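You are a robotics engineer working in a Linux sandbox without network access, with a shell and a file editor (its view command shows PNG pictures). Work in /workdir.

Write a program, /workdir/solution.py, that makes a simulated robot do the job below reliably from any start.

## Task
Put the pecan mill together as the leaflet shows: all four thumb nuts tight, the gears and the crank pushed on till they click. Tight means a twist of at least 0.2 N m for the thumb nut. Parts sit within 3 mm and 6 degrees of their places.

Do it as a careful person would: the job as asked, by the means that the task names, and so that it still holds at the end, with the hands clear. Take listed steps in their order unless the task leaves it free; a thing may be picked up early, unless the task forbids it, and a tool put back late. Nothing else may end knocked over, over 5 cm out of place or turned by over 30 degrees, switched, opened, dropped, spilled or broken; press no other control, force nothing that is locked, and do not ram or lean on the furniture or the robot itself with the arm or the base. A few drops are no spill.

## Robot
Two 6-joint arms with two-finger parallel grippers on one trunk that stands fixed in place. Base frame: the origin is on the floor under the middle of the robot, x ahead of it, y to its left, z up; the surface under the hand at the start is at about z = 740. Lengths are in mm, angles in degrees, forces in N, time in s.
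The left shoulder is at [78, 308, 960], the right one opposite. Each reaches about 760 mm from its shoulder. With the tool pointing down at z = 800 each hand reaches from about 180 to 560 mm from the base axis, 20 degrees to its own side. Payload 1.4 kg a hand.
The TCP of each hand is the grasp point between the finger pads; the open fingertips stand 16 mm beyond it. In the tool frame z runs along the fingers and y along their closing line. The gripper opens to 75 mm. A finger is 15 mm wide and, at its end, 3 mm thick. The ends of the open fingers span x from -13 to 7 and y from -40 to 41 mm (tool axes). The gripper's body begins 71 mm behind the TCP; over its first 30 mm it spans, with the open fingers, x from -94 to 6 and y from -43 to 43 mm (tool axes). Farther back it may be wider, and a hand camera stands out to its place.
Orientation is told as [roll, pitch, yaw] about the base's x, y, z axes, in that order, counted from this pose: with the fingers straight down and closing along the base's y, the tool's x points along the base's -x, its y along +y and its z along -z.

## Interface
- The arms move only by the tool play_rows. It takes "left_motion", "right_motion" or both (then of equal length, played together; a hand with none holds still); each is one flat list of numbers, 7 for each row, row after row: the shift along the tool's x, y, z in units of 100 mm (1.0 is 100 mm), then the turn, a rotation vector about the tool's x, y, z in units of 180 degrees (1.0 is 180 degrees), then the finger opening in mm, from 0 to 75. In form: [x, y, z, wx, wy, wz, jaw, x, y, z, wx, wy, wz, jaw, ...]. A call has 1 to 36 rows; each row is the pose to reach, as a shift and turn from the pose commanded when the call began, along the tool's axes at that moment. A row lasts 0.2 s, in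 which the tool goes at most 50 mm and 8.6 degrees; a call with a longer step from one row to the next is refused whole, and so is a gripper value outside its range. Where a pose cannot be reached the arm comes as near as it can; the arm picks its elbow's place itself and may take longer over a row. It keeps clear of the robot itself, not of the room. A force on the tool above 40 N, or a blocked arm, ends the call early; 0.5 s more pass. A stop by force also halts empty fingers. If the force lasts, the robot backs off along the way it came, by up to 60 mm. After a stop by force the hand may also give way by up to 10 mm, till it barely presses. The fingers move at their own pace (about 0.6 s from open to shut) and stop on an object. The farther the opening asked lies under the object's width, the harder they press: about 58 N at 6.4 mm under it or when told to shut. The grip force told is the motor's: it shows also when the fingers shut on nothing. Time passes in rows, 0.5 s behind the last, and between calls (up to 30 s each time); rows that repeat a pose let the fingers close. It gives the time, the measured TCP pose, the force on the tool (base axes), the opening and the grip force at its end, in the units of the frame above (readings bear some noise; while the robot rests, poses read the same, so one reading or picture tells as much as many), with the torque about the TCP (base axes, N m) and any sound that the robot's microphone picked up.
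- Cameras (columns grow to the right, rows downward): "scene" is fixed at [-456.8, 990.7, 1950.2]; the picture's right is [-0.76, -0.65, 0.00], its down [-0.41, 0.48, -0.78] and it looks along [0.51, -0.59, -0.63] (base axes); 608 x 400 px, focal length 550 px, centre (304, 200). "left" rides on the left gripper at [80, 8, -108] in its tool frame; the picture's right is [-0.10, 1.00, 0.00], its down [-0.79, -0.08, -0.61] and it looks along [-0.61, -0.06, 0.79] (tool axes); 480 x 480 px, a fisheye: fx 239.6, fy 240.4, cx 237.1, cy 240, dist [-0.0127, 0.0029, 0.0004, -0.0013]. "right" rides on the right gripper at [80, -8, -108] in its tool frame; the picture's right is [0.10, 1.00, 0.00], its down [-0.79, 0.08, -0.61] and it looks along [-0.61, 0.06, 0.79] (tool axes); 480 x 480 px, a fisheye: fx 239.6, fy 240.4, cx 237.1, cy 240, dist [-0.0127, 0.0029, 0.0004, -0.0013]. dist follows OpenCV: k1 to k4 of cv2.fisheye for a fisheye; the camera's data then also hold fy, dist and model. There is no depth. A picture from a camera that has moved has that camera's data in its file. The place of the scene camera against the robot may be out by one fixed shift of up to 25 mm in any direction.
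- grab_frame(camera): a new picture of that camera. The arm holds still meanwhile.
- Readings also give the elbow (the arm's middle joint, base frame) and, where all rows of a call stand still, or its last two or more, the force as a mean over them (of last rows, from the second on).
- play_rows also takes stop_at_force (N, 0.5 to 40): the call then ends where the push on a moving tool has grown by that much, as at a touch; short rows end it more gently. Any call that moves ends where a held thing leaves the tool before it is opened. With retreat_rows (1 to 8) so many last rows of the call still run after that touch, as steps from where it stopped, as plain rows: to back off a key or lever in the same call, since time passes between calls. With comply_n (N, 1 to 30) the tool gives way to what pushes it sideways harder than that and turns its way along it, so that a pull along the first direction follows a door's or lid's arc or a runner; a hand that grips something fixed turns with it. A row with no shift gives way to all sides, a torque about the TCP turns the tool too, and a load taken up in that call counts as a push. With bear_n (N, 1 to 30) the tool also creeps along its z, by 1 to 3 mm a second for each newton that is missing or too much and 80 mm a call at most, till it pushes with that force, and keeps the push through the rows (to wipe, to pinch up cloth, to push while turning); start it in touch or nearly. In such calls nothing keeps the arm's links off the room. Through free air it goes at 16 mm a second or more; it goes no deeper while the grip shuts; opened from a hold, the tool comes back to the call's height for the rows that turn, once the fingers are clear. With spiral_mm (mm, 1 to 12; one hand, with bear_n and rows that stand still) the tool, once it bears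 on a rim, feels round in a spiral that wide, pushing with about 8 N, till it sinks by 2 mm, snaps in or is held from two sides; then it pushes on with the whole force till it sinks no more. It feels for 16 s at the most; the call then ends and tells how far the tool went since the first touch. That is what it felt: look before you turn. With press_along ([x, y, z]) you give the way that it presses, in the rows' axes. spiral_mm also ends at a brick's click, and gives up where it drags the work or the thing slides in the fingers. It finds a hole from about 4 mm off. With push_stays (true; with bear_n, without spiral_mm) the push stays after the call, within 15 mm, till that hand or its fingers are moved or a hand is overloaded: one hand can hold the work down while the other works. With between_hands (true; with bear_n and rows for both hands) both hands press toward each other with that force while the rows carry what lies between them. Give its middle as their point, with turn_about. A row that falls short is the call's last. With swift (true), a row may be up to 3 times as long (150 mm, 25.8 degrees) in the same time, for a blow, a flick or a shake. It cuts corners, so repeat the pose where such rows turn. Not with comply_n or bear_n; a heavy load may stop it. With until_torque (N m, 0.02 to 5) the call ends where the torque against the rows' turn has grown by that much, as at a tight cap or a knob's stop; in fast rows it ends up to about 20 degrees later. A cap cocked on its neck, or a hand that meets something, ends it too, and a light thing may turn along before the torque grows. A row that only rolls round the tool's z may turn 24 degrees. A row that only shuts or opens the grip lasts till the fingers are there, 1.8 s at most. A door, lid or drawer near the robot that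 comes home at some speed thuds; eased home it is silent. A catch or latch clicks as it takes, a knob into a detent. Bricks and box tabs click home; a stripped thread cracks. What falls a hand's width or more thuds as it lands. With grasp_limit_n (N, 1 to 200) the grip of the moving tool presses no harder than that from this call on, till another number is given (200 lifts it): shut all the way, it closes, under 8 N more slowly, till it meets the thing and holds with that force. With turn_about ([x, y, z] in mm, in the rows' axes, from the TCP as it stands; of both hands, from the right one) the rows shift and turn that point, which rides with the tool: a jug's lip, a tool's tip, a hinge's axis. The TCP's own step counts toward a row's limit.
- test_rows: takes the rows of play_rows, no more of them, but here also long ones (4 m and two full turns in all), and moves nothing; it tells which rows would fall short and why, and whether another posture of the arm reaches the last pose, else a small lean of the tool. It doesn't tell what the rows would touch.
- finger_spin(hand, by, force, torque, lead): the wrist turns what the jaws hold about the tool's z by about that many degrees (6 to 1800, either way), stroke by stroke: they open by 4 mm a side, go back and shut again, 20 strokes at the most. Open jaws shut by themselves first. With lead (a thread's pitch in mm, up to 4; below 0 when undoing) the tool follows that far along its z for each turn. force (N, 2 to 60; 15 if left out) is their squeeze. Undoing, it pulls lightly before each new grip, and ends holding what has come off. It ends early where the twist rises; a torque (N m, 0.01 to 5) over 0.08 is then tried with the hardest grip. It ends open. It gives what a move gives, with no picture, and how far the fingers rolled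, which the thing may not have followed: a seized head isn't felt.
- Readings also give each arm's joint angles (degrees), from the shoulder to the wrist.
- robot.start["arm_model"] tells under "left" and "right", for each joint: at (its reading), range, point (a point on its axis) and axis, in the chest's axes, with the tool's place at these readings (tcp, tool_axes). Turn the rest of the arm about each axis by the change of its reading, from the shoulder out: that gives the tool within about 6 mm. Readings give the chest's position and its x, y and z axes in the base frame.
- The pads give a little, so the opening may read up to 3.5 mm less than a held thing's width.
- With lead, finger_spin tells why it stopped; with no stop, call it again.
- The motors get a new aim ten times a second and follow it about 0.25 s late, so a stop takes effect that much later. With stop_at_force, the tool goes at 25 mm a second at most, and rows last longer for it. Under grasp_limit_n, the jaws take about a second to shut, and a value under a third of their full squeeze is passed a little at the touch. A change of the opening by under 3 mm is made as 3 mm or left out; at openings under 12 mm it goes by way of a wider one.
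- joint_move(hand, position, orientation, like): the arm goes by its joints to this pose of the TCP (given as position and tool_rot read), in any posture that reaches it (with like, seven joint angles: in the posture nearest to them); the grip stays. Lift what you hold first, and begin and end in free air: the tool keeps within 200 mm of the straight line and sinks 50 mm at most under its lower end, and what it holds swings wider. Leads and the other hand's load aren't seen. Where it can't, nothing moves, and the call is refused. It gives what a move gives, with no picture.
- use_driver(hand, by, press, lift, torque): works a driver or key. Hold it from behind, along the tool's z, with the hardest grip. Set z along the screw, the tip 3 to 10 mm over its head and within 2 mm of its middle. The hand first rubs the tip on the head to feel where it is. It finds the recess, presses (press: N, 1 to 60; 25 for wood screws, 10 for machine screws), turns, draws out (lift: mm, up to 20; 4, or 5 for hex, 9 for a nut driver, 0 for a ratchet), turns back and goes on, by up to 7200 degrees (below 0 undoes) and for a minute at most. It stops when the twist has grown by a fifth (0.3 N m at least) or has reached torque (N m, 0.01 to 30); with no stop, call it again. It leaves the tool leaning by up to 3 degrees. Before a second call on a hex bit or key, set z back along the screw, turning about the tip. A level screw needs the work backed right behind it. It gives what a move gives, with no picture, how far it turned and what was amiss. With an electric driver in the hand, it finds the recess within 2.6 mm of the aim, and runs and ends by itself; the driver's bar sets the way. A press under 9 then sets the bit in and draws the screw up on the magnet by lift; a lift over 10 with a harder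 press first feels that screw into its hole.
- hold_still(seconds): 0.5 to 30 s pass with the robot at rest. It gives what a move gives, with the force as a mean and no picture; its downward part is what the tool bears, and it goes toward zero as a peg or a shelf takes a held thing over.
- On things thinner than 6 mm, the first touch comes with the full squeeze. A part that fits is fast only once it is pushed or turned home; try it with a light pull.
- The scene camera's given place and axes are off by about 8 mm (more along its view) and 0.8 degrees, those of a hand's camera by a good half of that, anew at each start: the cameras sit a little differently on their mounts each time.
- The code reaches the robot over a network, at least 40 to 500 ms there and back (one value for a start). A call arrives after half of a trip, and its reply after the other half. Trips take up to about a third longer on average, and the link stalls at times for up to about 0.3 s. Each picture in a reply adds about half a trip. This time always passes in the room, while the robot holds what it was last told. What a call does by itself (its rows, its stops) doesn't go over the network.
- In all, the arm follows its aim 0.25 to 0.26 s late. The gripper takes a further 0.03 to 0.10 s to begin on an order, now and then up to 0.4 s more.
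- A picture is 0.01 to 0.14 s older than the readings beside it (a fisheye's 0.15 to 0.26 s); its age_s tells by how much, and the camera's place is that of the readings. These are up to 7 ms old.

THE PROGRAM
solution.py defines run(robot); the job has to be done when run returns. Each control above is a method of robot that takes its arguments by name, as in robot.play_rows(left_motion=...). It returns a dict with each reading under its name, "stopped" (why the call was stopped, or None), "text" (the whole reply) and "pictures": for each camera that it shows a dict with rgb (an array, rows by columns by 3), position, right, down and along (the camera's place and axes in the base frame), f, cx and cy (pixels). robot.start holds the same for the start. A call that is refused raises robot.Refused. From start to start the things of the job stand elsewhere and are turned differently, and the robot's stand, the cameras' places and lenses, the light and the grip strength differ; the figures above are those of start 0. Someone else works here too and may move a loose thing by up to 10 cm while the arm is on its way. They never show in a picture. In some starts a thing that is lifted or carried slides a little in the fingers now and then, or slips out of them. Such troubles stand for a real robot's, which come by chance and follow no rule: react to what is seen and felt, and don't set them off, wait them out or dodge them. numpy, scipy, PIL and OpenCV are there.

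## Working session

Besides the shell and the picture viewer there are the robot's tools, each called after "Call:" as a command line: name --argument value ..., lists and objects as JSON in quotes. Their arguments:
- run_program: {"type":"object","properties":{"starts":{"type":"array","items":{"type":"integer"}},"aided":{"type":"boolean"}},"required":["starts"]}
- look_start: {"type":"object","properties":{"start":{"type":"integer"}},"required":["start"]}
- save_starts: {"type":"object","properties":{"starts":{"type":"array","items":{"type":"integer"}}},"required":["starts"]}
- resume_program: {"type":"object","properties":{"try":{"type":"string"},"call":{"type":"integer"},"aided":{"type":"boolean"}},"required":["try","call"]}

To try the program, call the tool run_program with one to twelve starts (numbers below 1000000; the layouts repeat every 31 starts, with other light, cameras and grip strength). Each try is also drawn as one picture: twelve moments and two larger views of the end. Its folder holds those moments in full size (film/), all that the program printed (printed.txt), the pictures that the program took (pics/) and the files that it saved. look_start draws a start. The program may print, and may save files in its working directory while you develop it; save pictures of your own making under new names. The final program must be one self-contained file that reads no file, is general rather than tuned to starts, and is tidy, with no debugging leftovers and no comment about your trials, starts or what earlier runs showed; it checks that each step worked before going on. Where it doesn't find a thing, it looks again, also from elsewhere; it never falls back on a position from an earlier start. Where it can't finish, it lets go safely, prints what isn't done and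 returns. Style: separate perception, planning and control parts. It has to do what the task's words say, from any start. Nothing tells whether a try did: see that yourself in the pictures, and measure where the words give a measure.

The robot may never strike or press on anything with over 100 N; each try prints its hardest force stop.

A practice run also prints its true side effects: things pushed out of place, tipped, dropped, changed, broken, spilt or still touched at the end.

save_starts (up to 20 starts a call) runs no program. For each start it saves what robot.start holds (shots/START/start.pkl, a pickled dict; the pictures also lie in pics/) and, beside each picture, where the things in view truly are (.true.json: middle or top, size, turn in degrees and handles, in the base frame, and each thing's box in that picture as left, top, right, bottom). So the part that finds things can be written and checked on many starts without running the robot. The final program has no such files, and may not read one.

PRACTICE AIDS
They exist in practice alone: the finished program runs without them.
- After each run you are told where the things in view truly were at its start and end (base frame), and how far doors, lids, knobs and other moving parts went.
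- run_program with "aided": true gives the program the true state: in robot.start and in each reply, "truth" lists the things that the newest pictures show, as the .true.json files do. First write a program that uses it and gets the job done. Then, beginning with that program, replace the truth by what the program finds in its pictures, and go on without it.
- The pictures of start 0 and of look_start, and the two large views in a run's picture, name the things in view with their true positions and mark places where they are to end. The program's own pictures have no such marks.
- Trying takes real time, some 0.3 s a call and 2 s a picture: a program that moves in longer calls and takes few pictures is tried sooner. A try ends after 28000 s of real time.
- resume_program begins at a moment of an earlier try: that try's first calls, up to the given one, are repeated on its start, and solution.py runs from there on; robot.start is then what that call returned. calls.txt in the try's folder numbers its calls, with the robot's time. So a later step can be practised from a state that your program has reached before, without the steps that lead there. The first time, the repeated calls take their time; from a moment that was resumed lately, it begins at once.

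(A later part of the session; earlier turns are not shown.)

```bash
cd /workdir; cat src/52_transfer.py src/54_millplan.py
```

```text
# ---------------------------------------------------------------- planning: taking parts to their seats

Pick = namedtuple("Pick", "cost arm grip part place jaw")  # place: the part's, turned as the grip wants it
Put = namedtuple("Put", "cost hold place taker")  # taker: the other hand's pick, or None if the part is laid down
NO_PUT = Put(np.inf, None, None, None)
PICK_SLACK, SEAT_SLACK = 14, 5  # by how much the fingers open beyond a part's width


def grip_strains(arm, grips, places, ways, slack, obstacles, wanted=True, least=1.0):
    """For each grip on a part and each place of the part, the strain of the way that goes with them."""
    strains = np.full((len(grips), len(places)), np.inf)
    tools, widths, _ = map(np.array, zip(*grips))
    for width in set(widths):
        some = np.flatnonzero((widths == width) & wanted)
        poses = (places @ tools[some, None]).reshape(-1, 4, 4)
        found = np.full(len(poses), np.inf)
        reached = np.flatnonzero(leeway(arm.joints(poses)) > 0) if len(some) else []
        if len(reached):
            found[reached] = strain(arm, ways(poses[reached]), min(OPEN, width + slack), obstacles, least)
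        strains[some] = found.reshape(len(some), len(places))
    return strains


def bench_strains(arm, grips, places, obstacles, wanted=True, least=1.0, slack=PICK_SLACK):
    def ways(tools):
        return np.concatenate([backed(tools, (0, 15, 35, 55)), shifted(tools, [40 * Z])], axis=1)

    return grip_strains(arm, grips, places, ways, slack, obstacles, wanted, least)


def seat_strains(arm, grips, seat, mill, obstacles, wanted=True, least=1.0):
    lead = mill[:3, :3] @ seat.out * (seat.lead + 12)

    def ways(tools):
        return np.concatenate([shifted(tools, [lead * share for share in (0, 0.12, 0.25, 0.5, 1)]), backed(tools, (20, 50))], axis=1)

    return grip_strains(arm, grips, mill @ seat.stops, ways, SEAT_SLACK, obstacles, wanted, least)


def grip_costs(kind):
    return np.array([grip.cost for grip in kind.grips])


def seat_costs(arms, seat, mill, obstacles):
    """For each arm and each grip, what it takes to bring a part into its seat."""
    return np.array([seat_strains(arm, seat.kind.grips, seat, mill, obstacles, seat.serving).min(axis=1)
                     for arm in arms]) + grip_costs(seat.kind)


def picks(arms, part, obstacles, onward=None):
    """The ways to pick a part up, the best first, given what each arm's grips cost from there on."""
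    kind, found = part.kind, []
    places = part.place @ kind.turns
    for arm, costs in zip(arms, [grip_costs(kind)] * len(arms) if onward is None else onward):
        strains = bench_strains(arm, kind.grips, places, obstacles, np.isfinite(costs)) + costs[:, None]
        found += [Pick(row.min(), arm, grip, part, places[row.argmin()], min(OPEN, grip.width + PICK_SLACK))
                  for grip, row in zip(kind.grips, strains) if row.min() < np.inf]
    return sorted(found, key=lambda pick: pick.cost)


def skewed_picks(arms, part, obstacles):
    """Picks for a part that no hand can meet squarely: the fingers come askew and turn it as they shut."""
    kind, found = part.kind, []
    around = obstacles + [(kind.shape, part.place)]
    for angle in range(12, kind.skew_limit + 1, 12):
        skews = np.array([shift(z=8) @ spin(axis, angle) @ shift(z=-8) for axis in circle(1, 0, 12)[:-1, [0, 2, 1]]])
        for grip in kind.grips:
            places = (part.place @ kind.turns[:, None] @ grip.tool @ skews @ inv(grip.tool)).reshape(-1, 4, 4)
            for arm in arms:
                row = bench_strains(arm, [grip], places, around, slack=PICK_SLACK + 0.6 * angle)[0] + grip.cost + angle / 8
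                if row.min() < np.inf:
                    found.append(Pick(row.min(), arm, grip, part, places[row.argmin()], min(OPEN, grip.width + PICK_SLACK + 0.6 * angle)))
        if len(found) > 3:
            break
    return sorted(found, key=lambda pick: pick.cost)


def any_picks(arms, part, obstacles):
    return some_of(picks(arms, part, obstacles) or skewed_picks(arms, part, obstacles))


def some_of(holds, count=24):
    """The best holds and an even choice of the others."""
    return holds[:count // 3] + holds[count // 3::len(holds) // (count - count // 3) + 1]


def resting_places(kind, room, near):
    """Free places for a part to lie in, spot by spot, from a point outward."""
    rests = [rest for rest in kind.rests if apply(rest.place, kind.shape.corners)[:, 2].min() < 10]
    turned = np.array([spin(Z, yaw) @ rest.place for rest in rests for yaw in np.arange(0, max(rest.period, 1), 20)])
    outlines = carried(turned, kind.balls[::3])[..., :2]
    spots, rooms = CELLS[::3, ::3].reshape(-1, 2), room[::3, ::3].ravel()
    order = np.argsort(np.linalg.norm(spots - near, axis=1) - 2 * np.minimum(rooms, kind.shape.radius + 35))
    spots = spots[order[rooms[order] > 20]]
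    while len(spots):
        spot, free = spots[0], room[cell_of(outlines + spots[0])].min(axis=1) > 16
        spots = spots[np.linalg.norm(spots - spot, axis=1) > 45 * free.any()]
        if free.any():
            yield shift(*spot, TABLE) @ turned[free]


def plan_rest(arms, kind, holds, onward, room, near, obstacles, detour=np.inf, least=1.0):
    """The best of some holds and a place to lay the part down in, from where it can be taken on.

    If it cannot, that costs a detour.
    """
    best = NO_PUT
    for count, places in enumerate(resting_places(kind, room, near)):
        alike = (places[:, None] @ kind.turns).reshape(-1, 4, 4)
        there = np.full((len(holds), len(alike)), np.inf)
        for arm in arms:
            own = [k for k, hold in enumerate(holds) if hold.arm is arm]
            if own:
                there[own] = bench_strains(arm, [holds[k].grip for k in own], alike, obstacles, least=least)
        there += np.array([hold.cost for hold in holds])[:, None]
        reached = np.isfinite(there).any(axis=0).reshape(len(places), -1).any(axis=1).repeat(len(kind.turns))
        if reached.any():
            on = np.min([(bench_strains(arm, kind.grips, alike[reached], obstacles, np.isfinite(costs)) + costs[:, None]).min(axis=0)
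                         for arm, costs in zip(arms, onward)], axis=0).reshape(-1, len(kind.turns)).min(axis=1)
            costs = there[:, reached] + np.minimum(on, detour).repeat(len(kind.turns))
            k, place = np.unravel_index(costs.argmin(), costs.shape)
            if costs[k, place] < best.cost:
                best = Put(costs[k, place], holds[k], alike[reached][place], None)
        if best.cost < 4 + count or count > 24:
            break
    return best


def offering_poses(arm):
    """Poses of a hand that holds a part out to the other one, above the mill."""
    tools = np.array([pose((x, y * arm.side, 1070), turn(Z, -yaw * arm.side) @ turn(Y, pitch) @ turn(Z, roll))
                      for x in (360, 440) for y in (-40, 40) for yaw in (0, 30, 60, 90)
                      for pitch in (70, 95, 120, 145) for roll in range(0, 360, 20)])
    return tools[leeway(arm.joints(tools)) > 8]


def plan_meeting(arms, kind, hold, onward, obstacles):
    """A place in the air where the other hand can take a held part with a grip that takes it on."""
    giver, taker = arms if hold.arm is arms[0] else arms[::-1]
    costs = onward[arms.index(taker)]
    ways = [(costs[k], kind.grips[k], turn_) for k in some_of([k for k in np.argsort(costs) if costs[k] < np.inf])
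            for turn_ in kind.turns[::len(kind.turns) // 12 or 1]]
    giving = np.vstack(carried(backed(hold.grip.tool[None], (0, 25, 50))[0], hand_balls(min(OPEN, hold.grip.width + 8))))
    offers, options = offering_poses(giver), []
    for cost, grip, turn_ in ways:
        jaw = min(OPEN, grip.width + PICK_SLACK)
        room = clearance(carried(backed((turn_ @ grip.tool)[None], (0, 25, 55))[0], hand_balls(jaw)), [(Balls(giving), np.eye(4))],
                         floor=-np.inf).min()
        if room > 5:
            places = offers @ inv(hold.grip.tool) @ turn_
            free = leeway(taker.joints(backed(places @ grip.tool, (0, 55)))).min(axis=1)
            options += [(cost + 12 / room + 20 / free[k], offers[k], grip, places[k], jaw) for k in np.argsort(-free)[:4] if free[k] > 6]
    for cost, offer, grip, place, jaw in sorted(options, key=lambda option: option[0])[:40]:
        body = Balls(np.vstack([carried(offer, hand_balls(OPEN))[-30:], arm_balls(giver.side, giver.joints(offer))]))
        strains = (strain(giver, backed(offer[None], (0, 50)), OPEN, obstacles, 10)
                   + strain(taker, backed((place @ grip.tool)[None], (0, 25, 55)), jaw, obstacles + [(body, np.eye(4))], 10))
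        if strains[0] < np.inf:
            place_ = offer @ inv(hold.grip.tool)
            return Put(hold.cost + cost + strains[0], hold, place_, Pick(cost, taker, grip, Part(kind, place_), place, jaw))
    return NO_PUT


def plan_relay(arms, kind, hold, onward, obstacles):
    """A first hand-over after which a second one gives the part back with a grip that takes it on."""
    other = arms[hold.arm is arms[0]]
    between = np.full(np.shape(onward), np.inf)
    for k in some_of(list(np.argsort(grip_costs(kind))), 9):
        between[arms.index(other), k] = plan_meeting(arms, kind, hold._replace(arm=other, grip=kind.grips[k]), onward, obstacles).cost
    return plan_meeting(arms, kind, hold, between, obstacles)


def plan_regrasp(arms, bench, holds, onward, obstacles, least=1.0):
    """How to come from one of some holds to a grip that takes a part on: by way of the bench, or from hand to hand."""
    part = holds[0].part
    kind, near = part.kind, (part.place[:2, 3] + (380, 0)) / 2
    lane = kind is not BOX and BOX_SEAT not in bench.seated and footprint((LANE, bench.mill))
    room, best = bench.room([part], lane), NO_PUT
    if kind not in ROLLERS:
        best = plan_rest(arms, kind, holds, onward, room, near, obstacles, least=least)
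    for plan, count, enough in ((plan_meeting, 9, 9), (plan_relay, 3, 99)):
        for hold in some_of(holds, count):
            if best.cost > enough:
                best = min(best, plan(arms, kind, hold, onward, obstacles), key=lambda put: put.cost)
    return best if best.hold else plan_rest(arms, kind, holds, onward, room, near, obstacles, 50, least)


def plan_fetch(arms, bench, seat):
    """The pick that starts a part on its way to a seat, straight if that can be; None if there is none."""
    parts = [part for part in bench.loose if part.kind is seat.kind]
    onward = seat_costs(arms, seat, bench.mill, bench.obstacles(*parts))
    for clutter in (bench.clutter, []) if onward.min() < np.inf else ():
        straight = [pick for part in parts for pick in picks(arms, part, bench.obstacles(part) + clutter, onward)[:1]]
        if straight:
            return min(straight, key=lambda pick: pick.cost)
        for part in parts:
            holds = any_picks(arms, part, bench.obstacles(part) + clutter)
            put = plan_regrasp(arms, bench, holds, onward, bench.obstacles(part) + clutter) if holds else NO_PUT
            if put.hold:
                return put.hold
    return None


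def find_blocker(arms, bench, seat):
    """A loose part without which the next one could be picked up and seated."""
    parts = [part for part in bench.loose if part.kind is seat.kind]
    spots = [part.place for part in parts] + [bench.mill @ shift(*seat.out * seat.lead) @ seat.place]
    for other in sorted(bench.loose, key=lambda other: min(gap(other.place, spot)[0] for spot in spots))[:len(parts) + 5]:
        if (seat_costs(arms, seat, bench.mill, bench.obstacles(other, *parts)).min() < np.inf
                and any(any_picks(arms, part, bench.obstacles(other, part)) for part in parts if part is not other)):
            return other
    return None


def best_stop(hold, seat, bench):
    """The place in its seat, in the mill's axes, that a part is brought to the most easily as it is held; or None."""
    if not seat.serves(hold.meant) or gap(hold.meant.tool, hold.grip.tool)[1] > 15 and seat in PRESS_SEATS:
        return None
    strains = seat_strains(hold.arm, [hold.grip], seat, bench.mill, bench.obstacles(), least=-1.0)[0]
    hanging = 1 - seat.stops[:, 2, 1] if seat.kind is CRANK else 0
    return seat.stops[np.argmin(strains + hanging)] if strains.min() < np.inf else None


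Sweep = namedtuple("Sweep", "rating arm tools entry")  # the hand comes down from above one of the poses
SWEEP_STEP, SWEEP_JAW, SWEEP_HOVER = 7.5, 34, 30


def plan_sweep(arms, seat, mill, obstacles):
    """The hand and its poses, in the mill's axes, for the best clockwise stroke on a nut that has come down."""
    best = Sweep(-np.inf, None, None, 0)
    turns = np.array([spin(Z, -angle) for angle in np.arange(0, 450, SWEEP_STEP)])
    for grip in [g for g in pinches((0, 0, 11), Y, 26, ((0, 0, 8.5),)) if g.tool[2, 2] < -0.7]:
        tools = seat.place @ turns @ grip.tool
        for arm in arms:
            strains, entries = [strain(arm, shifted(mill @ tools, np.outer(heights, Z)), SWEEP_JAW, obstacles, least)
                                for heights, least in (((0, 8), 2.0), ((18, SWEEP_HOVER), 0.0))]
            smooth, run = abs(np.diff(arm.joints(mill @ tools), axis=0, prepend=0)).max(axis=1) < 4 * SWEEP_STEP, 0
            for k in range(len(tools)):
                run = (run * smooth[k] + 1) * np.isfinite(strains[k])
                length = min(run, 12)
                first = k + 1 - (run + length) // 2
                chosen = slice(first, first + length)
                if length > 3 and entries[chosen].min() < np.inf:
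                    rating = np.log(length - 2) - 0.9 * np.arccos(-grip.tool[2, 2]) - 0.1 * strains[chosen].mean()
                    if rating > best.rating:
                        best = Sweep(rating, arm, tools[chosen], entries[chosen].argmin())
    return best
# ---------------------------------------------------------------- planning: where the mill should stand

Shove = namedtuple("Shove", "way in_the_way kept_free")
BASE = Shape([box((-100, 100), (-76, 64), (0, FLOOR))])
LANE = Shape([box((-45, 45), (-190, -76), (0, FLOOR))])  # where the catch box is brought in
HARD_SEATS = [*WHITE_SEATS, *ROLLER_SEATS, *PRESS_SEATS, BOX_SEAT, BOX_START, *BLUE_SEATS, *NUT_SEATS]


def first_seat(kind):
    return BOX_START if kind is BOX else next(seat for seat in LEAFLET if seat.kind is kind)


def before(seat, mill):
    """The robot and the mill, as it is when a seat's turn comes."""
    earlier = LEAFLET[:LEAFLET.index(seat)] if seat in LEAFLET else []
    return [(ROBOT, np.eye(4)), (FRAME, mill)] + [(other.kind.shape, mill @ other.place) for other in earlier]


def within_reach(arms, mill, limit):
    return (all(seat_costs(arms, seat, mill, before(seat, mill))[:, seat.kind.handy | (seat.kind is CRANK)].min()
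                - grip_costs(seat.kind)[seat.serving].min() < limit for seat in HARD_SEATS)
            and all(plan_sweep(arms, seat, mill, before(seat, mill)).arm for seat in NUT_SEATS))


def stranded(arms, bench, mill):
    """The loose parts that the mill, standing at a place, will keep the hands from when their turn comes."""
    return [part for part in bench.loose if gap(part.place, mill)[0] < 300
            and not any_picks(arms, part, before(first_seat(part.kind), mill) + bench.cradles)]


def plan_aside(arms, bench, holds, mill, kept_free, least=1.0):
    """Where to lay a part that must not stay where it is, with the mill to stand at a place."""
    part = holds[0].part
    seat = first_seat(part.kind)
    onward, room = seat_costs(arms, seat, mill, before(seat, mill)), bench.room([part], kept_free)
    for clutter in (bench.clutter, []):
        obstacles = bench.obstacles(part) + before(seat, mill)[1:] + clutter
        put = plan_rest(arms, part.kind, holds, onward, room, (part.place[:2, 3] + (380, 0)) / 2, obstacles, 6, least)
        if put.hold:
            return put
    return NO_PUT


def stretch(mills):
    """By how much the mill stands too far from the shoulders, or its front too near the chest, at a rough count."""
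    seats = np.array([(mills @ seat.place)[:, :2, 3] for seat in WHITE_SEATS + ROLLER_SEATS])
    far = np.min([np.linalg.norm(seats - arm_base(side)[:2], axis=-1) for side in SIGNS], axis=0).max(axis=0)
    spans = np.array([[(mills @ seat.place)[:, :2, 3] - arm_base(side)[:2] for seat in NUT_SEATS] for side in SIGNS])
    behind = np.sum(unit(spans) * mills[:, :2, 0], axis=-1) * np.sign(STUDS)[:, :1]
    nuts = (np.linalg.norm(spans, axis=-1) - np.interp(behind, (-0.5, 0, 0.5), (600, 545, 475))).min(axis=0).max(axis=0)
    front = (mills @ shift(y=-300))[:, 0, 3]
    return np.max([far - 525, nuts, 150 - front, 0.3 * (front - 640), 350 - mills[:, 0, 3]], axis=0)


def flat_ways(start, goal):
    """Ways over the bench between two places: shifting and turning at once, or one after the other."""
    step, angle = goal[:3, 3] - start[:3, 3], wrap(yaw_of(goal) - yaw_of(start))
    shares = np.linspace(0, 1, int(np.linalg.norm(step) / 20 + abs(angle) / 10) + 2)
    late, early = np.clip(2 * shares - 1, 0, 1), np.clip(2 * shares, 0, 1)
    for shifts, turns in ((shares, shares), (early, late), (late, early)):
        way = np.tile(start, (len(shares), 1, 1))
        way[:, :3, 3] += shifts[:, None] * step
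        way[:, :3, :3] = Rotation.from_rotvec(np.radians(angle * turns)[:, None] * Z).as_matrix() @ start[:3, :3]
        yield way


def flat_distance(shape, places, points):
    """For each place of an oblong shape, the distance of points on the bench from it."""
    local = (points - places[:, None, :2, 3]) @ places[:, :2, :2]
    return np.maximum(shape.corners[:, :2].min(0) - local, local - shape.corners[:, :2].max(0)).max(axis=-1)


def shoves(bench, goals, covered):
    """For each goal of the mill that nothing fixed bars, the cheapest way there with the parts that lie in it."""
    barred = np.any([footprint(cradle) for cradle in bench.cradles] + [covered], axis=0)
    brink = distance_transform_edt(~bench.top) > 24 / CELL
    rims = [cells & ~cv2.erode(np.uint8(cells), np.ones((3, 3))).astype(bool) for cells in (barred, brink)]
    groups = [CELLS[rim][::2] for rim in rims] + [apply(part.place, part.kind.balls[::8, :3])[:, :2] for part in bench.loose]
    points, owner = np.vstack(groups), np.repeat(np.arange(len(groups)), [len(group) for group in groups])
    near = np.linalg.norm(points - bench.mill[:2, 3], axis=1) < 480
    points, owner = points[near], owner[near]
    needed = np.minimum(12, flat_distance(BASE, bench.mill[None], points)[0] - 2)
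    in_lane = ~np.isin(owner, [1] + [2 + k for k, part in enumerate(bench.loose) if part.kind is BOX])
    for index, goal in enumerate(goals):
        lane = set(owner[in_lane & (flat_distance(LANE, goal[None], points)[0] < np.where(owner, 6, -6))])
        options = []
        for way in flat_ways(bench.mill, goal) if 0 not in lane else ():
            hit = lane | set(owner[flat_distance(BASE, way, points).min(axis=0) < needed])
            if not hit & ({0, 1} | {2 + k for k, part in enumerate(bench.loose) if part in bench.fixed}):
                options.append((index, way, [bench.loose[k - 2] for k in hit]))
        if options:
            yield min(options, key=lambda option: len(option[2]))


def shove_along(way, in_the_way):
    swept = [footprint((BASE, a), (BASE, b)) for a, b in zip(way, way[1:])] + [footprint((LANE, way[-1]))]
    return Shove(way, in_the_way, np.any(swept, axis=0))


def plan_shove(arms, bench, goal=None):
    """A way for the mill to where the hands reach all its seats, to an earlier goal if it can be; it may also stay."""
    if goal is not None:
        far, wide = gap(bench.mill, goal)
        there = far < 14 and wide < 6 and within_reach(arms, bench.mill, 3.5)
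        for covered in (bench.covered, bench.covered & False):
            for _, way, in_the_way in shoves(bench, np.array([bench.mill, goal][not there:]), covered):
                return shove_along(way, in_the_way)
    goals = np.array([bench.mill] + [flat_pose(x, y, yaw, TABLE) for x in range(360, 580, 20) for y in range(-200, 220, 25)
                                     for yaw in range(-225, 50, 15)])
    far, wide = gap(bench.mill, goals)
    costs = (far + wide > 0) + far / 150 + wide / 60 + np.maximum(stretch(goals) + 20, 0) / 20
    order = np.argsort(np.where(stretch(goals) < 0, costs, np.inf))[:1100]
    for covered, limit in ((bench.covered, 2.4), (bench.covered, 5), (bench.covered & False, 5)):
        options = sorted(shoves(bench, goals[order], covered), key=lambda option: costs[order[option[0]]] + 0.8 * len(option[2]))
        for _, way, in_the_way in options[:20]:
            if within_reach(arms, way[-1], limit) and (limit > 3 or not any(p.kind in ROLLERS for p in stranded(arms, bench, way[-1]))):
                return shove_along(way, in_the_way)
    return None


def plan_drag(arms, way, obstacles):
    """The arm and the grip that take the mill the farthest along a way, and how many of its places that covers."""
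    best = np.inf, None, None, 0
    tools = np.array([grip.tool for grip in MILL.grips])
    for arm in arms:
        costs = strain(arm, backed(way[0] @ tools, (0, 20, 50)), 30, obstacles + [(FRAME, way[0])]) + grip_costs(MILL)
        for count in range(2, len(way) + 1):
            step = np.concatenate([(way[count - 2] @ tools)[:, None], backed(way[count - 1] @ tools, (0, 45))], axis=1)
            costs = np.maximum(costs, strain(arm, step, 30, obstacles, 4.0) + grip_costs(MILL))
            rating = costs.min() - 10 * count / len(way)
            if rating < best[0]:
                best = rating, arm, MILL.grips[costs.argmin()], count
    return best[1:]
```

```bash
cd /workdir; cat src/00_head.py src/10_geometry.py src/20_shapes.py src/25_parts.py src/40_arms.py
```

```text
"""Puts the pecan mill together as its leaflet shows."""

from collections import namedtuple
from functools import cached_property, lru_cache

import cv2
import numpy as np
from scipy.ndimage import distance_transform_edt
from scipy.spatial import ConvexHull
from scipy.spatial.distance import cdist
from scipy.spatial.transform import Rotation
# ---------------------------------------------------------------- geometry

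X, Y, Z = np.eye(3)


def unit(v):
    v = np.asarray(v, float)
    return v / (np.linalg.norm(v, axis=-1, keepdims=True) + 1e-12)


def turn(axis, degrees):
    """Rotation matrix about an axis."""
    return Rotation.from_rotvec(unit(axis) * np.radians(degrees)).as_matrix()


def pose(position=(0, 0, 0), rotation=None):
    t = np.eye(4)
    t[:3, 3] = position
    if rotation is not None:
        t[:3, :3] = rotation
    return t


def shift(x=0.0, y=0.0, z=0.0):
    return pose((x, y, z))


def spin(axis, degrees):
    return pose(rotation=turn(axis, degrees))


def inv(t):
    return np.linalg.inv(t)


def apply(t, points):
    return np.asarray(points, float) @ t[:3, :3].T + t[:3, 3]


def step_pose(step):
    """Pose from six numbers: a shift in mm and a rotation vector in degrees."""
    return pose(step[:3], Rotation.from_rotvec(np.radians(step[3:])).as_matrix())


def pose_step(t):
    twisted = (t[..., [2, 0, 1], [1, 2, 0]] - t[..., [1, 2, 0], [2, 0, 1]]) / 2
    angle = np.arctan2(np.linalg.norm(twisted, axis=-1), (np.einsum("...ii", t) - 2) / 2)
    return np.concatenate([t[..., :3, 3], np.degrees(angle)[..., None] * unit(twisted + 1e-9)], axis=-1)


def gap(a, b):
    """Distance and angle between two poses."""
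    step = pose_step(inv(a) @ b)
    return np.linalg.norm(step[..., :3], axis=-1), np.linalg.norm(step[..., 3:], axis=-1)


def blend(a, b, share):
    return a @ step_pose(pose_step(inv(a) @ b) * share)


def skew(v):
    return np.array([[0, -v[2], v[1]], [v[2], 0, -v[0]], [-v[1], v[0], 0]])


def adjoint(t):
    """Carries a small step from the axes of pose t into the axes that t is given in."""
    r = t[:3, :3]
    return np.block([[r, np.radians(1) * skew(t[:3, 3]) @ r], [np.zeros((3, 3)), r]])


def spread(*sigmas):
    return np.diag(np.square(np.array(sigmas, float)))


def flat_pose(x, y, yaw, z=0.0):
    return pose((x, y, z), turn(Z, yaw))


def yaw_of(t):
    return np.degrees(np.arctan2(t[1, 0] - t[0, 1], t[0, 0] + t[1, 1]))


def heading(v):
    return np.degrees(np.arctan2(v[1], v[0]))


def wrap(degrees, period=360.0):
    return (degrees + period / 2) % period - period / 2
# ---------------------------------------------------------------- shapes

class Piece:
    """A convex solid (its face planes), with its sharp edges and its round limbs."""

    def __init__(self, corners=None, edges=(), limbs=(), paint=None):
        self.paint = paint
        self.corners = np.zeros((0, 3)) if corners is None else np.array(corners, float)
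        self.edges = np.array(edges, float).reshape(-1, 2, 3)
        self.limbs = np.array(limbs, float).reshape(-1, 8)

    def planes(self):
        faces = ConvexHull(self.corners).equations
        return faces[np.unique(faces.round(4) + 0.0, axis=0, return_index=True)[1]]

    def moved(self, t):
        limbs = np.c_[apply(t, self.limbs[:, :3]), self.limbs[:, 3:6] @ t[:3, :3].T, self.limbs[:, 6:]]
        return Piece(apply(t, self.corners), apply(t, self.edges), limbs, self.paint)


def painted(paint, *pieces):
    return [Piece(piece.corners, piece.edges, piece.limbs, paint) for piece in pieces]


def loop(points):
    return list(zip(points, np.roll(points, -1, axis=0)))


def prism(foot, top):
    return Piece(list(foot) + list(top), loop(foot) + loop(top) + list(zip(foot, top)))


def box(xs, ys, zs):
    plan = [(xs[0], ys[0]), (xs[1], ys[0]), (xs[1], ys[1]), (xs[0], ys[1])]
    return prism(*[[(x, y, z) for x, y in plan] for z in zs])


def circle(radius, z, count=24, centre=(0, 0), arc=(0, 360)):
    angles = np.radians(np.linspace(*arc, count + 1))
    return np.c_[centre[0] + radius * np.cos(angles), centre[1] + radius * np.sin(angles), np.full(count + 1, z)]


def line(points):
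    """An edge that belongs to no solid of its own, such as the rim of a hole."""
    return Piece(edges=list(zip(points[:-1], points[1:])))


def barrel(radius, zs, centre=(0, 0), top_radius=None, rims=(True, True)):
    """A cylinder or a cone's stump along z."""
    radii = (radius, radius if top_radius is None else top_radius)
    count = int(np.clip(3 * max(radii), 12, 48))
    edges = [e for r, z, rim in zip(radii, zs, rims) if rim for e in line(circle(r, z, count, centre)).edges]
    rungs = max(1, round(abs(zs[1] - zs[0]) / 3))
    slope = (radii[1] - radii[0]) / (zs[1] - zs[0])
    limbs = [(*centre, zs[0] + (zs[1] - zs[0]) * s, 0, 0, 1, radii[0] + (radii[1] - radii[0]) * s, slope)
             for s in (np.arange(rungs) + 0.5) / rungs]
    return Piece(np.vstack([circle(r, z, 12, centre)[:-1] for r, z in zip(radii, zs)]), edges, limbs)


class Shape:
    """A rigid thing made of pieces: it tells what it hides and where its edges run."""

    def __init__(self, pieces, pitch=3.0):
        self.pieces = pieces
        solids = [p.planes() for p in pieces if len(p.corners)]
        self.planes = np.vstack(solids)
        self.first = np.cumsum([0] + [len(s) for s in solids[:-1]])
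        self.corners = np.vstack([p.corners for p in pieces])
        self.centre = (self.corners.min(0) + self.corners.max(0)) / 2
        self.radius = np.linalg.norm(self.corners - self.centre, axis=1).max()
        self.limbs = np.vstack([p.limbs for p in pieces])
        self.edges = np.vstack([p.edges for p in pieces])
        spans = self.edges[:, 1] - self.edges[:, 0]
        counts = np.maximum(1, np.round(np.linalg.norm(spans, axis=1) / pitch)).astype(int)
        index = np.repeat(np.arange(len(counts)), counts)
        share = (np.arange(len(index)) - (np.cumsum(counts) - counts)[index] + 0.5) / counts[index]
        points, tangents = self.edges[index, 0] + spans[index] * share[:, None], unit(spans[index])
        marks = np.concatenate([np.full(len(p.edges), not len(p.corners)) for p in pieces])[index]
        keep = marks | self._creased(points, tangents) if len(points) else marks
        self.points, self.tangents, self.index, self.share = points[keep], tangents[keep], index[keep], share[keep]

    def _creased(self, points, tangents):
        """False where an edge is buried in another piece or lies flush with it."""
        u = unit(np.cross(tangents, (0.31, 0.57, 0.76)))
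        v = np.cross(tangents, u)
        angles = np.linspace(0, 2 * np.pi, 24, endpoint=False)
        filled = np.mean([self.depth(points + 0.3 * (np.cos(a) * u + np.sin(a) * v)) < 1e-6 for a in angles], axis=0)
        return (abs(filled - 0.5) > 0.05) & (filled < 0.93)

    def depth(self, points):
        """About the distance of points from the shape; below zero inside."""
        heights = points @ self.planes[:, :3].T + self.planes[:, 3]
        return np.maximum.reduceat(heights, self.first, axis=1).min(axis=1)

    def hides(self, points, eye, margin=-0.15):
        """Which points lie behind the shape, grown by the margin, as seen from the eye."""
        there = points @ self.planes[:, :3].T + self.planes[:, 3] - margin
        here = self.planes[:, :3] @ eye + self.planes[:, 3] - margin
        rate = there - here
        cut = -here / np.where(abs(rate) < 1e-9, 1e-9, rate)
        enter = np.maximum.reduceat(np.where(rate < 0, cut, 0.0), self.first, axis=1)
        leave = np.minimum.reduceat(np.where(rate >= 0, cut, 1.0), self.first, axis=1)
        return (np.maximum(enter, 0) < np.minimum(leave, 1)).any(axis=1)

    def outline(self, eye):
        """Points and tangents of all edges and limbs, for an eye given in the shape's axes."""
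        centre, axis, radius, slope = np.split(self.limbs, [3, 6, 7], axis=1)
        along = np.sum((eye - centre) * axis, axis=1, keepdims=True)
        across = eye - centre - along * axis
        cosine = (radius + slope * along) / (np.linalg.norm(across, axis=1, keepdims=True) + 1e-9)
        seen = abs(cosine[:, 0]) < 0.95
        points, tangents = [self.points], [self.tangents]
        for side in (1, -1):
            out = cosine * unit(across) + side * np.sqrt(np.maximum(0, 1 - cosine ** 2)) * np.cross(axis, unit(across))
            points.append((centre + radius * out)[seen])
            tangents.append(unit(axis + slope * out)[seen])
        return np.vstack(points), np.vstack(tangents)
# ---------------------------------------------------------------- the kit and the hand
# The mill's axes: origin on the bench under the rollers' gap, x along the mill, -y to its front, z up.

TABLE = 740.0
FLOOR, SILL, TOP, STUD_TOP = 5.5, 89.3, 149.4, 169.2
SLOT_Y, AXLE_X, AXLE_Z, PLATE = 44.0, 20.0, 114.2, 4.0
STUDS = [(x, y) for y in (44.0, -44.0) for x in (-74.0, 74.0)]
LEVEL = spin(X, 90)  # lays a z axis level, pointing to the front
SIGNS = (1, -1)


def frame_pieces():
    pieces = [box((-100, 100), (-76, 64), (2, FLOOR)), box((-40, 40), (-53, -35), (54.5, SILL)),
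              box((-40, 40), (35, 53), (FLOOR, SILL))]
    for i in SIGNS:
        pieces.append(box((i * 44, i * 50), (-35, 35), (FLOOR, TOP)))
        for j in SIGNS:
            pieces += [box((i * 40, i * 88), (j * 35, j * 53), (FLOOR, TOP)),
                       box((i * 34.7, i * 40), (j * 49.5, j * 53), (SILL, TOP)),
                       box((i * 34.7, i * 40), (j * 35, j * 38.5), (SILL, TOP))]
    return pieces + [barrel(2.7, (TOP, STUD_TOP), stud) for stud in STUDS]


def bearing_pieces(paint, height, notched_on_top):
    notched, plain, sense = (height, 0, -1) if notched_on_top else (0, height, 1)
    arcs = [circle(5.6, 0, 6, (x, notched), (0, 180 * sense))[:, :2] for x in (AXLE_X, -AXLE_X)]
    face = np.vstack([(-39, plain), (39, plain), (39, notched), *arcs, (-39, notched), (-39, plain)])
    edges = [line(np.insert(face, 1, y, axis=1)) for y in (-5, 5)]
    edges += [line([(x, -5, z), (x, 5, z)]) for x, z in face[:-1] if abs(z - notched) < 0.1 or z == plain]
    return [Piece(box((-39, 39), (-5, 5), (0, height)).corners, paint=paint)] + edges


def box_pieces():
    walls = [box((-35.5, 35.5), ys, (2, 42)) for ys in ((-41, -37.8), (54.8, 58))]
    walls += [box((i * 32.3, i * 35.5), (-37.8, 54.8), (2, 42)) for i in SIGNS]
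    knob = [barrel(3.2, (41, 50), (0, 21)).moved(LEVEL), barrel(7.5, (50, 58.3), (0, 21)).moved(LEVEL)]
    return painted("wooden", box((-35.5, 35.5), (-41, 58), (0, 2)), *walls) + painted("brass", *knob)


def roller_pieces(paint, crank_end):
    shaft = [barrel(4.8, (-53, -32.4), rims=(True, False)), barrel(4.8, (32.4, 55), rims=(False, False)),
             barrel(3.9, (55, 73), rims=(False, not crank_end))] + [barrel(2.9, (73, 90), rims=(False, True))] * crank_end
    return [piece.moved(LEVEL) for piece in painted(paint, barrel(18, (-32.4, 32.4))) + painted("grey", *shaft)]


def cradle_pieces():
    """What the rollers lie on, in the axes of either roller."""
    return [box((-20, 20), (i * 38, i * 49), (-29, -3)) for i in SIGNS]


def sheet(xs, ys, zs):
    """A thin slab, of which only the upper edges show."""
    slab = box(xs, ys, zs)
    return Piece(slab.corners, slab.edges[4:8])


def hopper_pieces():
    def strip(half, z):
        return np.array([(-half, -half, z), (half, -half, z), (half - 3.2, 3.2 - half, z), (3.2 - half, 3.2 - half, z)])

    walls = [prism(strip(29, PLATE), strip(39.1, 59.5)).moved(spin(Z, 90 * k)) for k in range(4)]
    holes = [line(circle(3.6, PLATE, 12, stud)) for stud in STUDS] + [line(circle(19.7, PLATE))]
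    return painted("grey", sheet((-88, 88), (-53, 53), (0, PLATE)), *walls) + holes


def guard_pieces():
    bars = [sheet((-25, 25), (y - 2, y + 2), (0, 4)).moved(spin(Z, a)) for y in (-23, 0, 23) for a in (0, 90)]
    return painted("white", barrel(6.8, (27.5, 44.5)), barrel(2.9, (4, 27.5)), *bars)


def lid_pieces():
    return painted("brown", barrel(12, (25, 36)), barrel(6.4, (13, 25))) + [box((-41, 41), (-41, 41), (8.5, 13))]


def gear_pieces(paint):
    return painted(paint, barrel(18.5, (0, 9)), barrel(9.9, (9, 20))) + [line(circle(3.9, 20, 12)), line(circle(21, 9, 40))]


def nut_pieces():
    return painted("black", barrel(12.8, (5, 17))) + [line(circle(2.8, 17, 12))]


def crank_pieces():
    handle = barrel(6.5, (4.5, 29), (0, -59), 10.2, (True, False)), barrel(10.2, (29, 46), (0, -59), 7.8, (False, True))
    return painted("brown", *handle) + painted("grey", barrel(10.6, (0, 16)), box((-6.3, 6.3), (-64, 0), (0.5, 4.5)))


# A finger's sections, in tool axes: z, its sloping back's x, its straight front's x, its thickness.
FINGER = [(15.5, -6, 5, 2.6), (8, -12.5, 6.5, 2.8), (0, -19.3, 7, 3.9), (-10, -25.7, 7, 5.4), (-20, -32.1, 7, 8.6),
          (-30, -40.6, 7, 13), (-40, -49.3, 7, 17.2), (-50, -61.1, 7, 21.3), (-60, -80, 7, 23.7)]


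@lru_cache(maxsize=64)
def hand_shape(jaw):
    """The fingers at an opening and the gripper's body, as the hand's own camera sees them."""
    pieces = [Piece(box((-94, 7), (-50, 50), (-101, -62)).corners)]
    for side in SIGNS:
        rings = [np.array([(front, side * (jaw / 2 + relief), z), (front, side * (jaw / 2 + thick), z),
                           (back, side * (jaw / 2 + relief + 2), z), (back, side * (jaw / 2 + relief), z)])
                 for z, back, front, thick in FINGER for relief in [max(0, -20 - z) / 20]]
        pieces += [Piece(np.vstack(pair)) for pair in zip(rings, rings[1:])]
        pieces += [line([r[1] for r in rings[:-1]]), line([r[3] for r in rings[:-2]]), line(rings[0][:2])]
    return Shape(pieces, 1.5)


FRAME, CRADLE = Shape(frame_pieces(), 4.0), Shape(cradle_pieces())
CHEST = Shape([Piece(box((60, 155), (y, y + 110), (825, 895)).corners) for y in range(-440, 440, 110)])
# ---------------------------------------------------------------- the arms: kinematics and calibration

SIDES = {"left": 1, "right": -1}
OPEN = 75.0
LIMITS = np.array([[-148, 173], [-88, 118], [2, 175], [-88, 88], [2, 178], [-118, 118]], float)
UPPER_ARM, FOREARM, FOREARM_BEND, WRIST, TOOL_OUT, TOOL_ASIDE = 264.0, 252.24, np.radians(13.76), 74.0, 166.0, 44.0


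def arm_base(side):
    return np.array([60.0, 300.0 * side, 960.0])


def chain(side, joints):
    """For joint angles: the places of shoulder, elbow, wrist bend and wrist centre, and the tool's pose."""
    swing_, shoulder, elbow, bend, wave, roll = np.moveaxis(np.radians(joints), -1, 0)[..., None]
    out = np.cos(swing_) * X - side * np.sin(swing_) * Y

    def lean(angle):
        return out * np.sin(angle) + Z * np.cos(angle)

    pitch = shoulder + elbow + bend
    links = np.cumsum([arm_base(side) + 20 * out, UPPER_ARM * lean(shoulder),
                       FOREARM * lean(shoulder + elbow - FOREARM_BEND), WRIST * lean(pitch)], axis=0)
    z = lean(pitch) * np.sin(wave) - side * np.cross(Z, out) * np.cos(wave)
    x = lean(pitch + np.pi / 2)
    x = x * np.cos(roll) - side * np.cross(z, x) * np.sin(roll)
    tool = np.zeros(x.shape[:-1] + (4, 4))
    tool[..., :3, :] = np.stack([x, np.cross(z, x), z, links[3] + TOOL_OUT * z + TOOL_ASIDE * x], axis=-1)
    tool[..., 3, 3] = 1
    return np.moveaxis(links, 0, -2), tool


def solve(side, tool):
    """Joint angles for tool poses; not a number where the arm is too short."""
    x, z = tool[..., :3, 0], tool[..., :3, 2]
    wrist = tool[..., :3, 3] - TOOL_OUT * z - TOOL_ASIDE * x - arm_base(side)
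    out = unit(wrist * (1, 1, 0))
    pitch = np.arctan2(np.sum(z * out, -1), z[..., 2]) % (2 * np.pi)
    wave = np.arccos(np.clip(-side * np.sum(z * np.cross(Z, out), -1), -1, 1))
    u, v = np.sum(wrist * out, -1) - 20 - WRIST * np.sin(pitch), wrist[..., 2] - WRIST * np.cos(pitch)
    cosine = (u * u + v * v - UPPER_ARM ** 2 - FOREARM ** 2) / (2 * UPPER_ARM * FOREARM)
    fold = np.arccos(np.where(abs(cosine) <= 1, cosine, np.nan))
    shoulder = np.arctan2(u, v) - np.arctan2(FOREARM * np.sin(fold), UPPER_ARM + FOREARM * np.cos(fold))
    elbow = fold + FOREARM_BEND
    x0 = out * np.cos(pitch)[..., None] - Z * np.sin(pitch)[..., None]
    roll = np.arctan2(np.sum(np.cross(x0, x) * z, -1), np.sum(x0 * x, -1))
    swing_ = np.arctan2(-side * out[..., 1], out[..., 0])
    return np.degrees(np.stack([swing_, shoulder, elbow, pitch - shoulder - elbow, wave, -side * roll], axis=-1))


def leeway(joints):
    """Degrees left to the nearest joint limit or to the stretched elbow."""
    room = np.minimum(joints - LIMITS[:, 0], LIMITS[:, 1] - joints)
    room[..., 2] = np.minimum(room[..., 2], (joints[..., 2] - 18) / 2)
    return np.nan_to_num(room.min(axis=-1), nan=-99.0)


def jacobian(side, joints):
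    """Shift (m) and turn (rad) of the tool, in base axes, for each radian of each joint."""
    tools = chain(side, joints + np.vstack([np.zeros(6), 0.01 * np.eye(6)]))[1]
    turns = Rotation.from_matrix(tools[1:, :3, :3] @ tools[0, :3, :3].T).as_rotvec()
    return np.c_[(tools[1:, :3, 3] - tools[0, :3, 3]) / 1000, turns].T / np.radians(0.01)


class Arm:
    """Where a hand truly is for given readings. Its errors: joint offsets, two sags and a step of the tool."""

    EXPECTED = np.r_[0, -0.3, -1.6, 0, 0, 0, 0.25, 1.4, np.zeros(6)]
    DOUBT = np.r_[1.5, 1.5, 1.5, 2.5, 2.5, 2.5, 0.15, 0.5, 1.0, 0.7, 1.0, 0.2, 0.2, 0.3]

    def __init__(self, side, mount):
        self.side, self.errors = side, self.EXPECTED.copy()
        self.told_mount = self.mount = mount

    @staticmethod
    def _offsets(joints, errors):
        angles = np.radians(np.cumsum(joints[..., 1:4], axis=-1))
        fore = np.sin(angles[..., 1] - FOREARM_BEND) + 0.5 * np.sin(angles[..., 2]) * np.sin(np.radians(joints[..., 4]))
        offsets = np.zeros(joints.shape) + errors[:6]
        offsets[..., 1] += errors[6] * (1.5 * np.sin(angles[..., 0]) + fore)
        offsets[..., 2] += errors[7] * fore
        return offsets

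    def tool(self, joints, errors=None):
        errors = self.errors if errors is None else errors
        return chain(self.side, joints + self._offsets(joints, errors))[1] @ step_pose(errors[8:])

    def joints(self, tool):
        true = solve(self.side, tool @ inv(step_pose(self.errors[8:])))
        return true - self._offsets(true - self._offsets(true, self.errors), self.errors)


def camera_doubt(place, millimetres, degrees):
    """The doubt about a thing's place, in its own axes, that comes from a doubt about the camera's."""
    carry = adjoint(inv(place))
    return carry @ spread(*[millimetres] * 3, *[degrees] * 3) @ carry.T


def bench_doubt(place, sideways, upward, yaw, tilt=0.3):
    """The doubt, in its own axes, about the place of a thing that lies on the bench."""
    carry = adjoint(pose(rotation=place[:3, :3].T))
    return carry @ spread(sideways, sideways, upward, tilt, tilt, yaw) @ carry.T


def fit_noise(fit):
    """The doubt that a fit leaves, in the thing's axes: a thing's size tells its distance only roughly."""
    ray = inv(fit.place)[:3, 3]
    noise = inv(fit.info + 1e-4 * np.eye(6)) + camera_doubt(fit.place, 0.7, 0.2)
    noise[:3, :3] += np.outer(ray, ray) * (0.012 if fit.count > 300 else 0.04) ** 2
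    return noise


def merge(place, doubt, measures):
    """The likeliest place for a guess and for measured places, each with its doubt; outliers count less."""
    steps = np.array([pose_step(inv(place) @ seen) for seen, _ in measures])
    weights, step = inv(np.array([noise for _, noise in measures])), np.zeros(6)
    for slack in (1e4, 100, 20, 10):
        counted = weights / (1 + np.einsum("ni,nij,nj->n", steps - step, weights, steps - step) / slack)[:, None, None]
        step = np.linalg.solve(inv(doubt) + counted.sum(axis=0), np.einsum("nij,nj->i", counted, steps))
    return place @ step_pose(step)


class Landmark:
    """A thing at rest on the bench. Sightings may still shift it and turn it about the upright."""

    def __init__(self, place, height_doubt=0.3):
        self.first, self.step, self.doubt = place, np.zeros(4), np.array([40, 40, height_doubt, 15])

    def moved(self, step):
        return pose(self.first[:3, 3] + step[:3], turn(Z, step[3]) @ self.first[:3, :3])

    @property
    def place(self):
        return self.moved(self.step)


Sighting = namedtuple("Sighting", "arm joints landmark place weight")


class Calibration:
    """Fits both arms' errors and the landmarks' places to all sightings so far."""

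    def __init__(self, arms):
        self.arms, self.sightings = list(arms), []
        self.doubts = {arm: spread(*Arm.DOUBT) for arm in arms}

    def add(self, view, landmark, fit):
        self.sightings.append(Sighting(view.arm, view.joints, landmark, fit.place, inv(fit_noise(fit))))

    def forget(self, landmark):
        self.sightings = [s for s in self.sightings if s.landmark is not landmark]

    @staticmethod
    def _cameras(arm, joints):
        """A camera's poses for the arm's errors as they are, and with each of them a little greater."""
        trials = arm.errors + 0.01 * np.eye(len(arm.errors) + 1)[:, 1:]
        return np.array([arm.tool(joints, errors) for errors in trials]) @ arm.mount

    def solve(self, rounds=2):
        marks = list(dict.fromkeys(s.landmark for s in self.sightings))
        size = len(Arm.DOUBT)
        firm = np.concatenate([Arm.DOUBT] * 2 + [mark.doubt for mark in marks]) ** -2.0
        for _ in range(rounds):
            drift = np.concatenate([arm.errors - Arm.EXPECTED for arm in self.arms] + [mark.step for mark in marks])
            normal, pull = np.diag(firm), -firm * drift
            places = np.array([[mark.moved(mark.step + d) for d in 0.01 * np.eye(5)[:, 1:]] for mark in marks])
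            for k, arm in enumerate(self.arms):
                seen = [s for s in self.sightings if s.arm is arm]
                if not seen:
                    continue
                which = np.array([marks.index(s.landmark) for s in seen])
                cameras = self._cameras(arm, np.array([s.joints for s in seen])) @ np.array([s.place for s in seen])
                there = inv(places[which]).swapaxes(0, 1)
                misses = pose_step(np.concatenate([there[0] @ cameras, there[1:] @ cameras[0]]))
                rates = ((misses[0] - misses[1:]) / 0.01).swapaxes(0, 1)
                for s, index, miss, rate in zip(seen, which, misses[0], rates):
                    columns = np.r_[k * size:(k + 1) * size, 2 * size + 4 * index + np.arange(4)]
                    weighed = rate @ s.weight / (1 + miss @ s.weight @ miss / 10)
                    normal[np.ix_(columns, columns)] += weighed @ rate.T
                    pull[columns] += weighed @ miss
            doubt = inv(normal)
            step = doubt @ pull
            for k, arm in enumerate(self.arms):
                own = slice(k * size, (k + 1) * size)
                arm.errors, self.doubts[arm] = arm.errors + step[own], doubt[own, own]
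            for mark, change in zip(marks, step[2 * size:].reshape(-1, 4)):
                mark.step = mark.step + change

    def doubt(self, view, place):
        """The doubt, in its own axes, about where a thing at a known place shows in a picture."""
        seen = inv(self._cameras(view.arm, view.joints)) @ place
        rates = pose_step(inv(seen[0]) @ seen[1:]) / 0.01
        return rates.T @ self.doubts[view.arm] @ rates + camera_doubt(seen[0], 0.8, 0.3)
```

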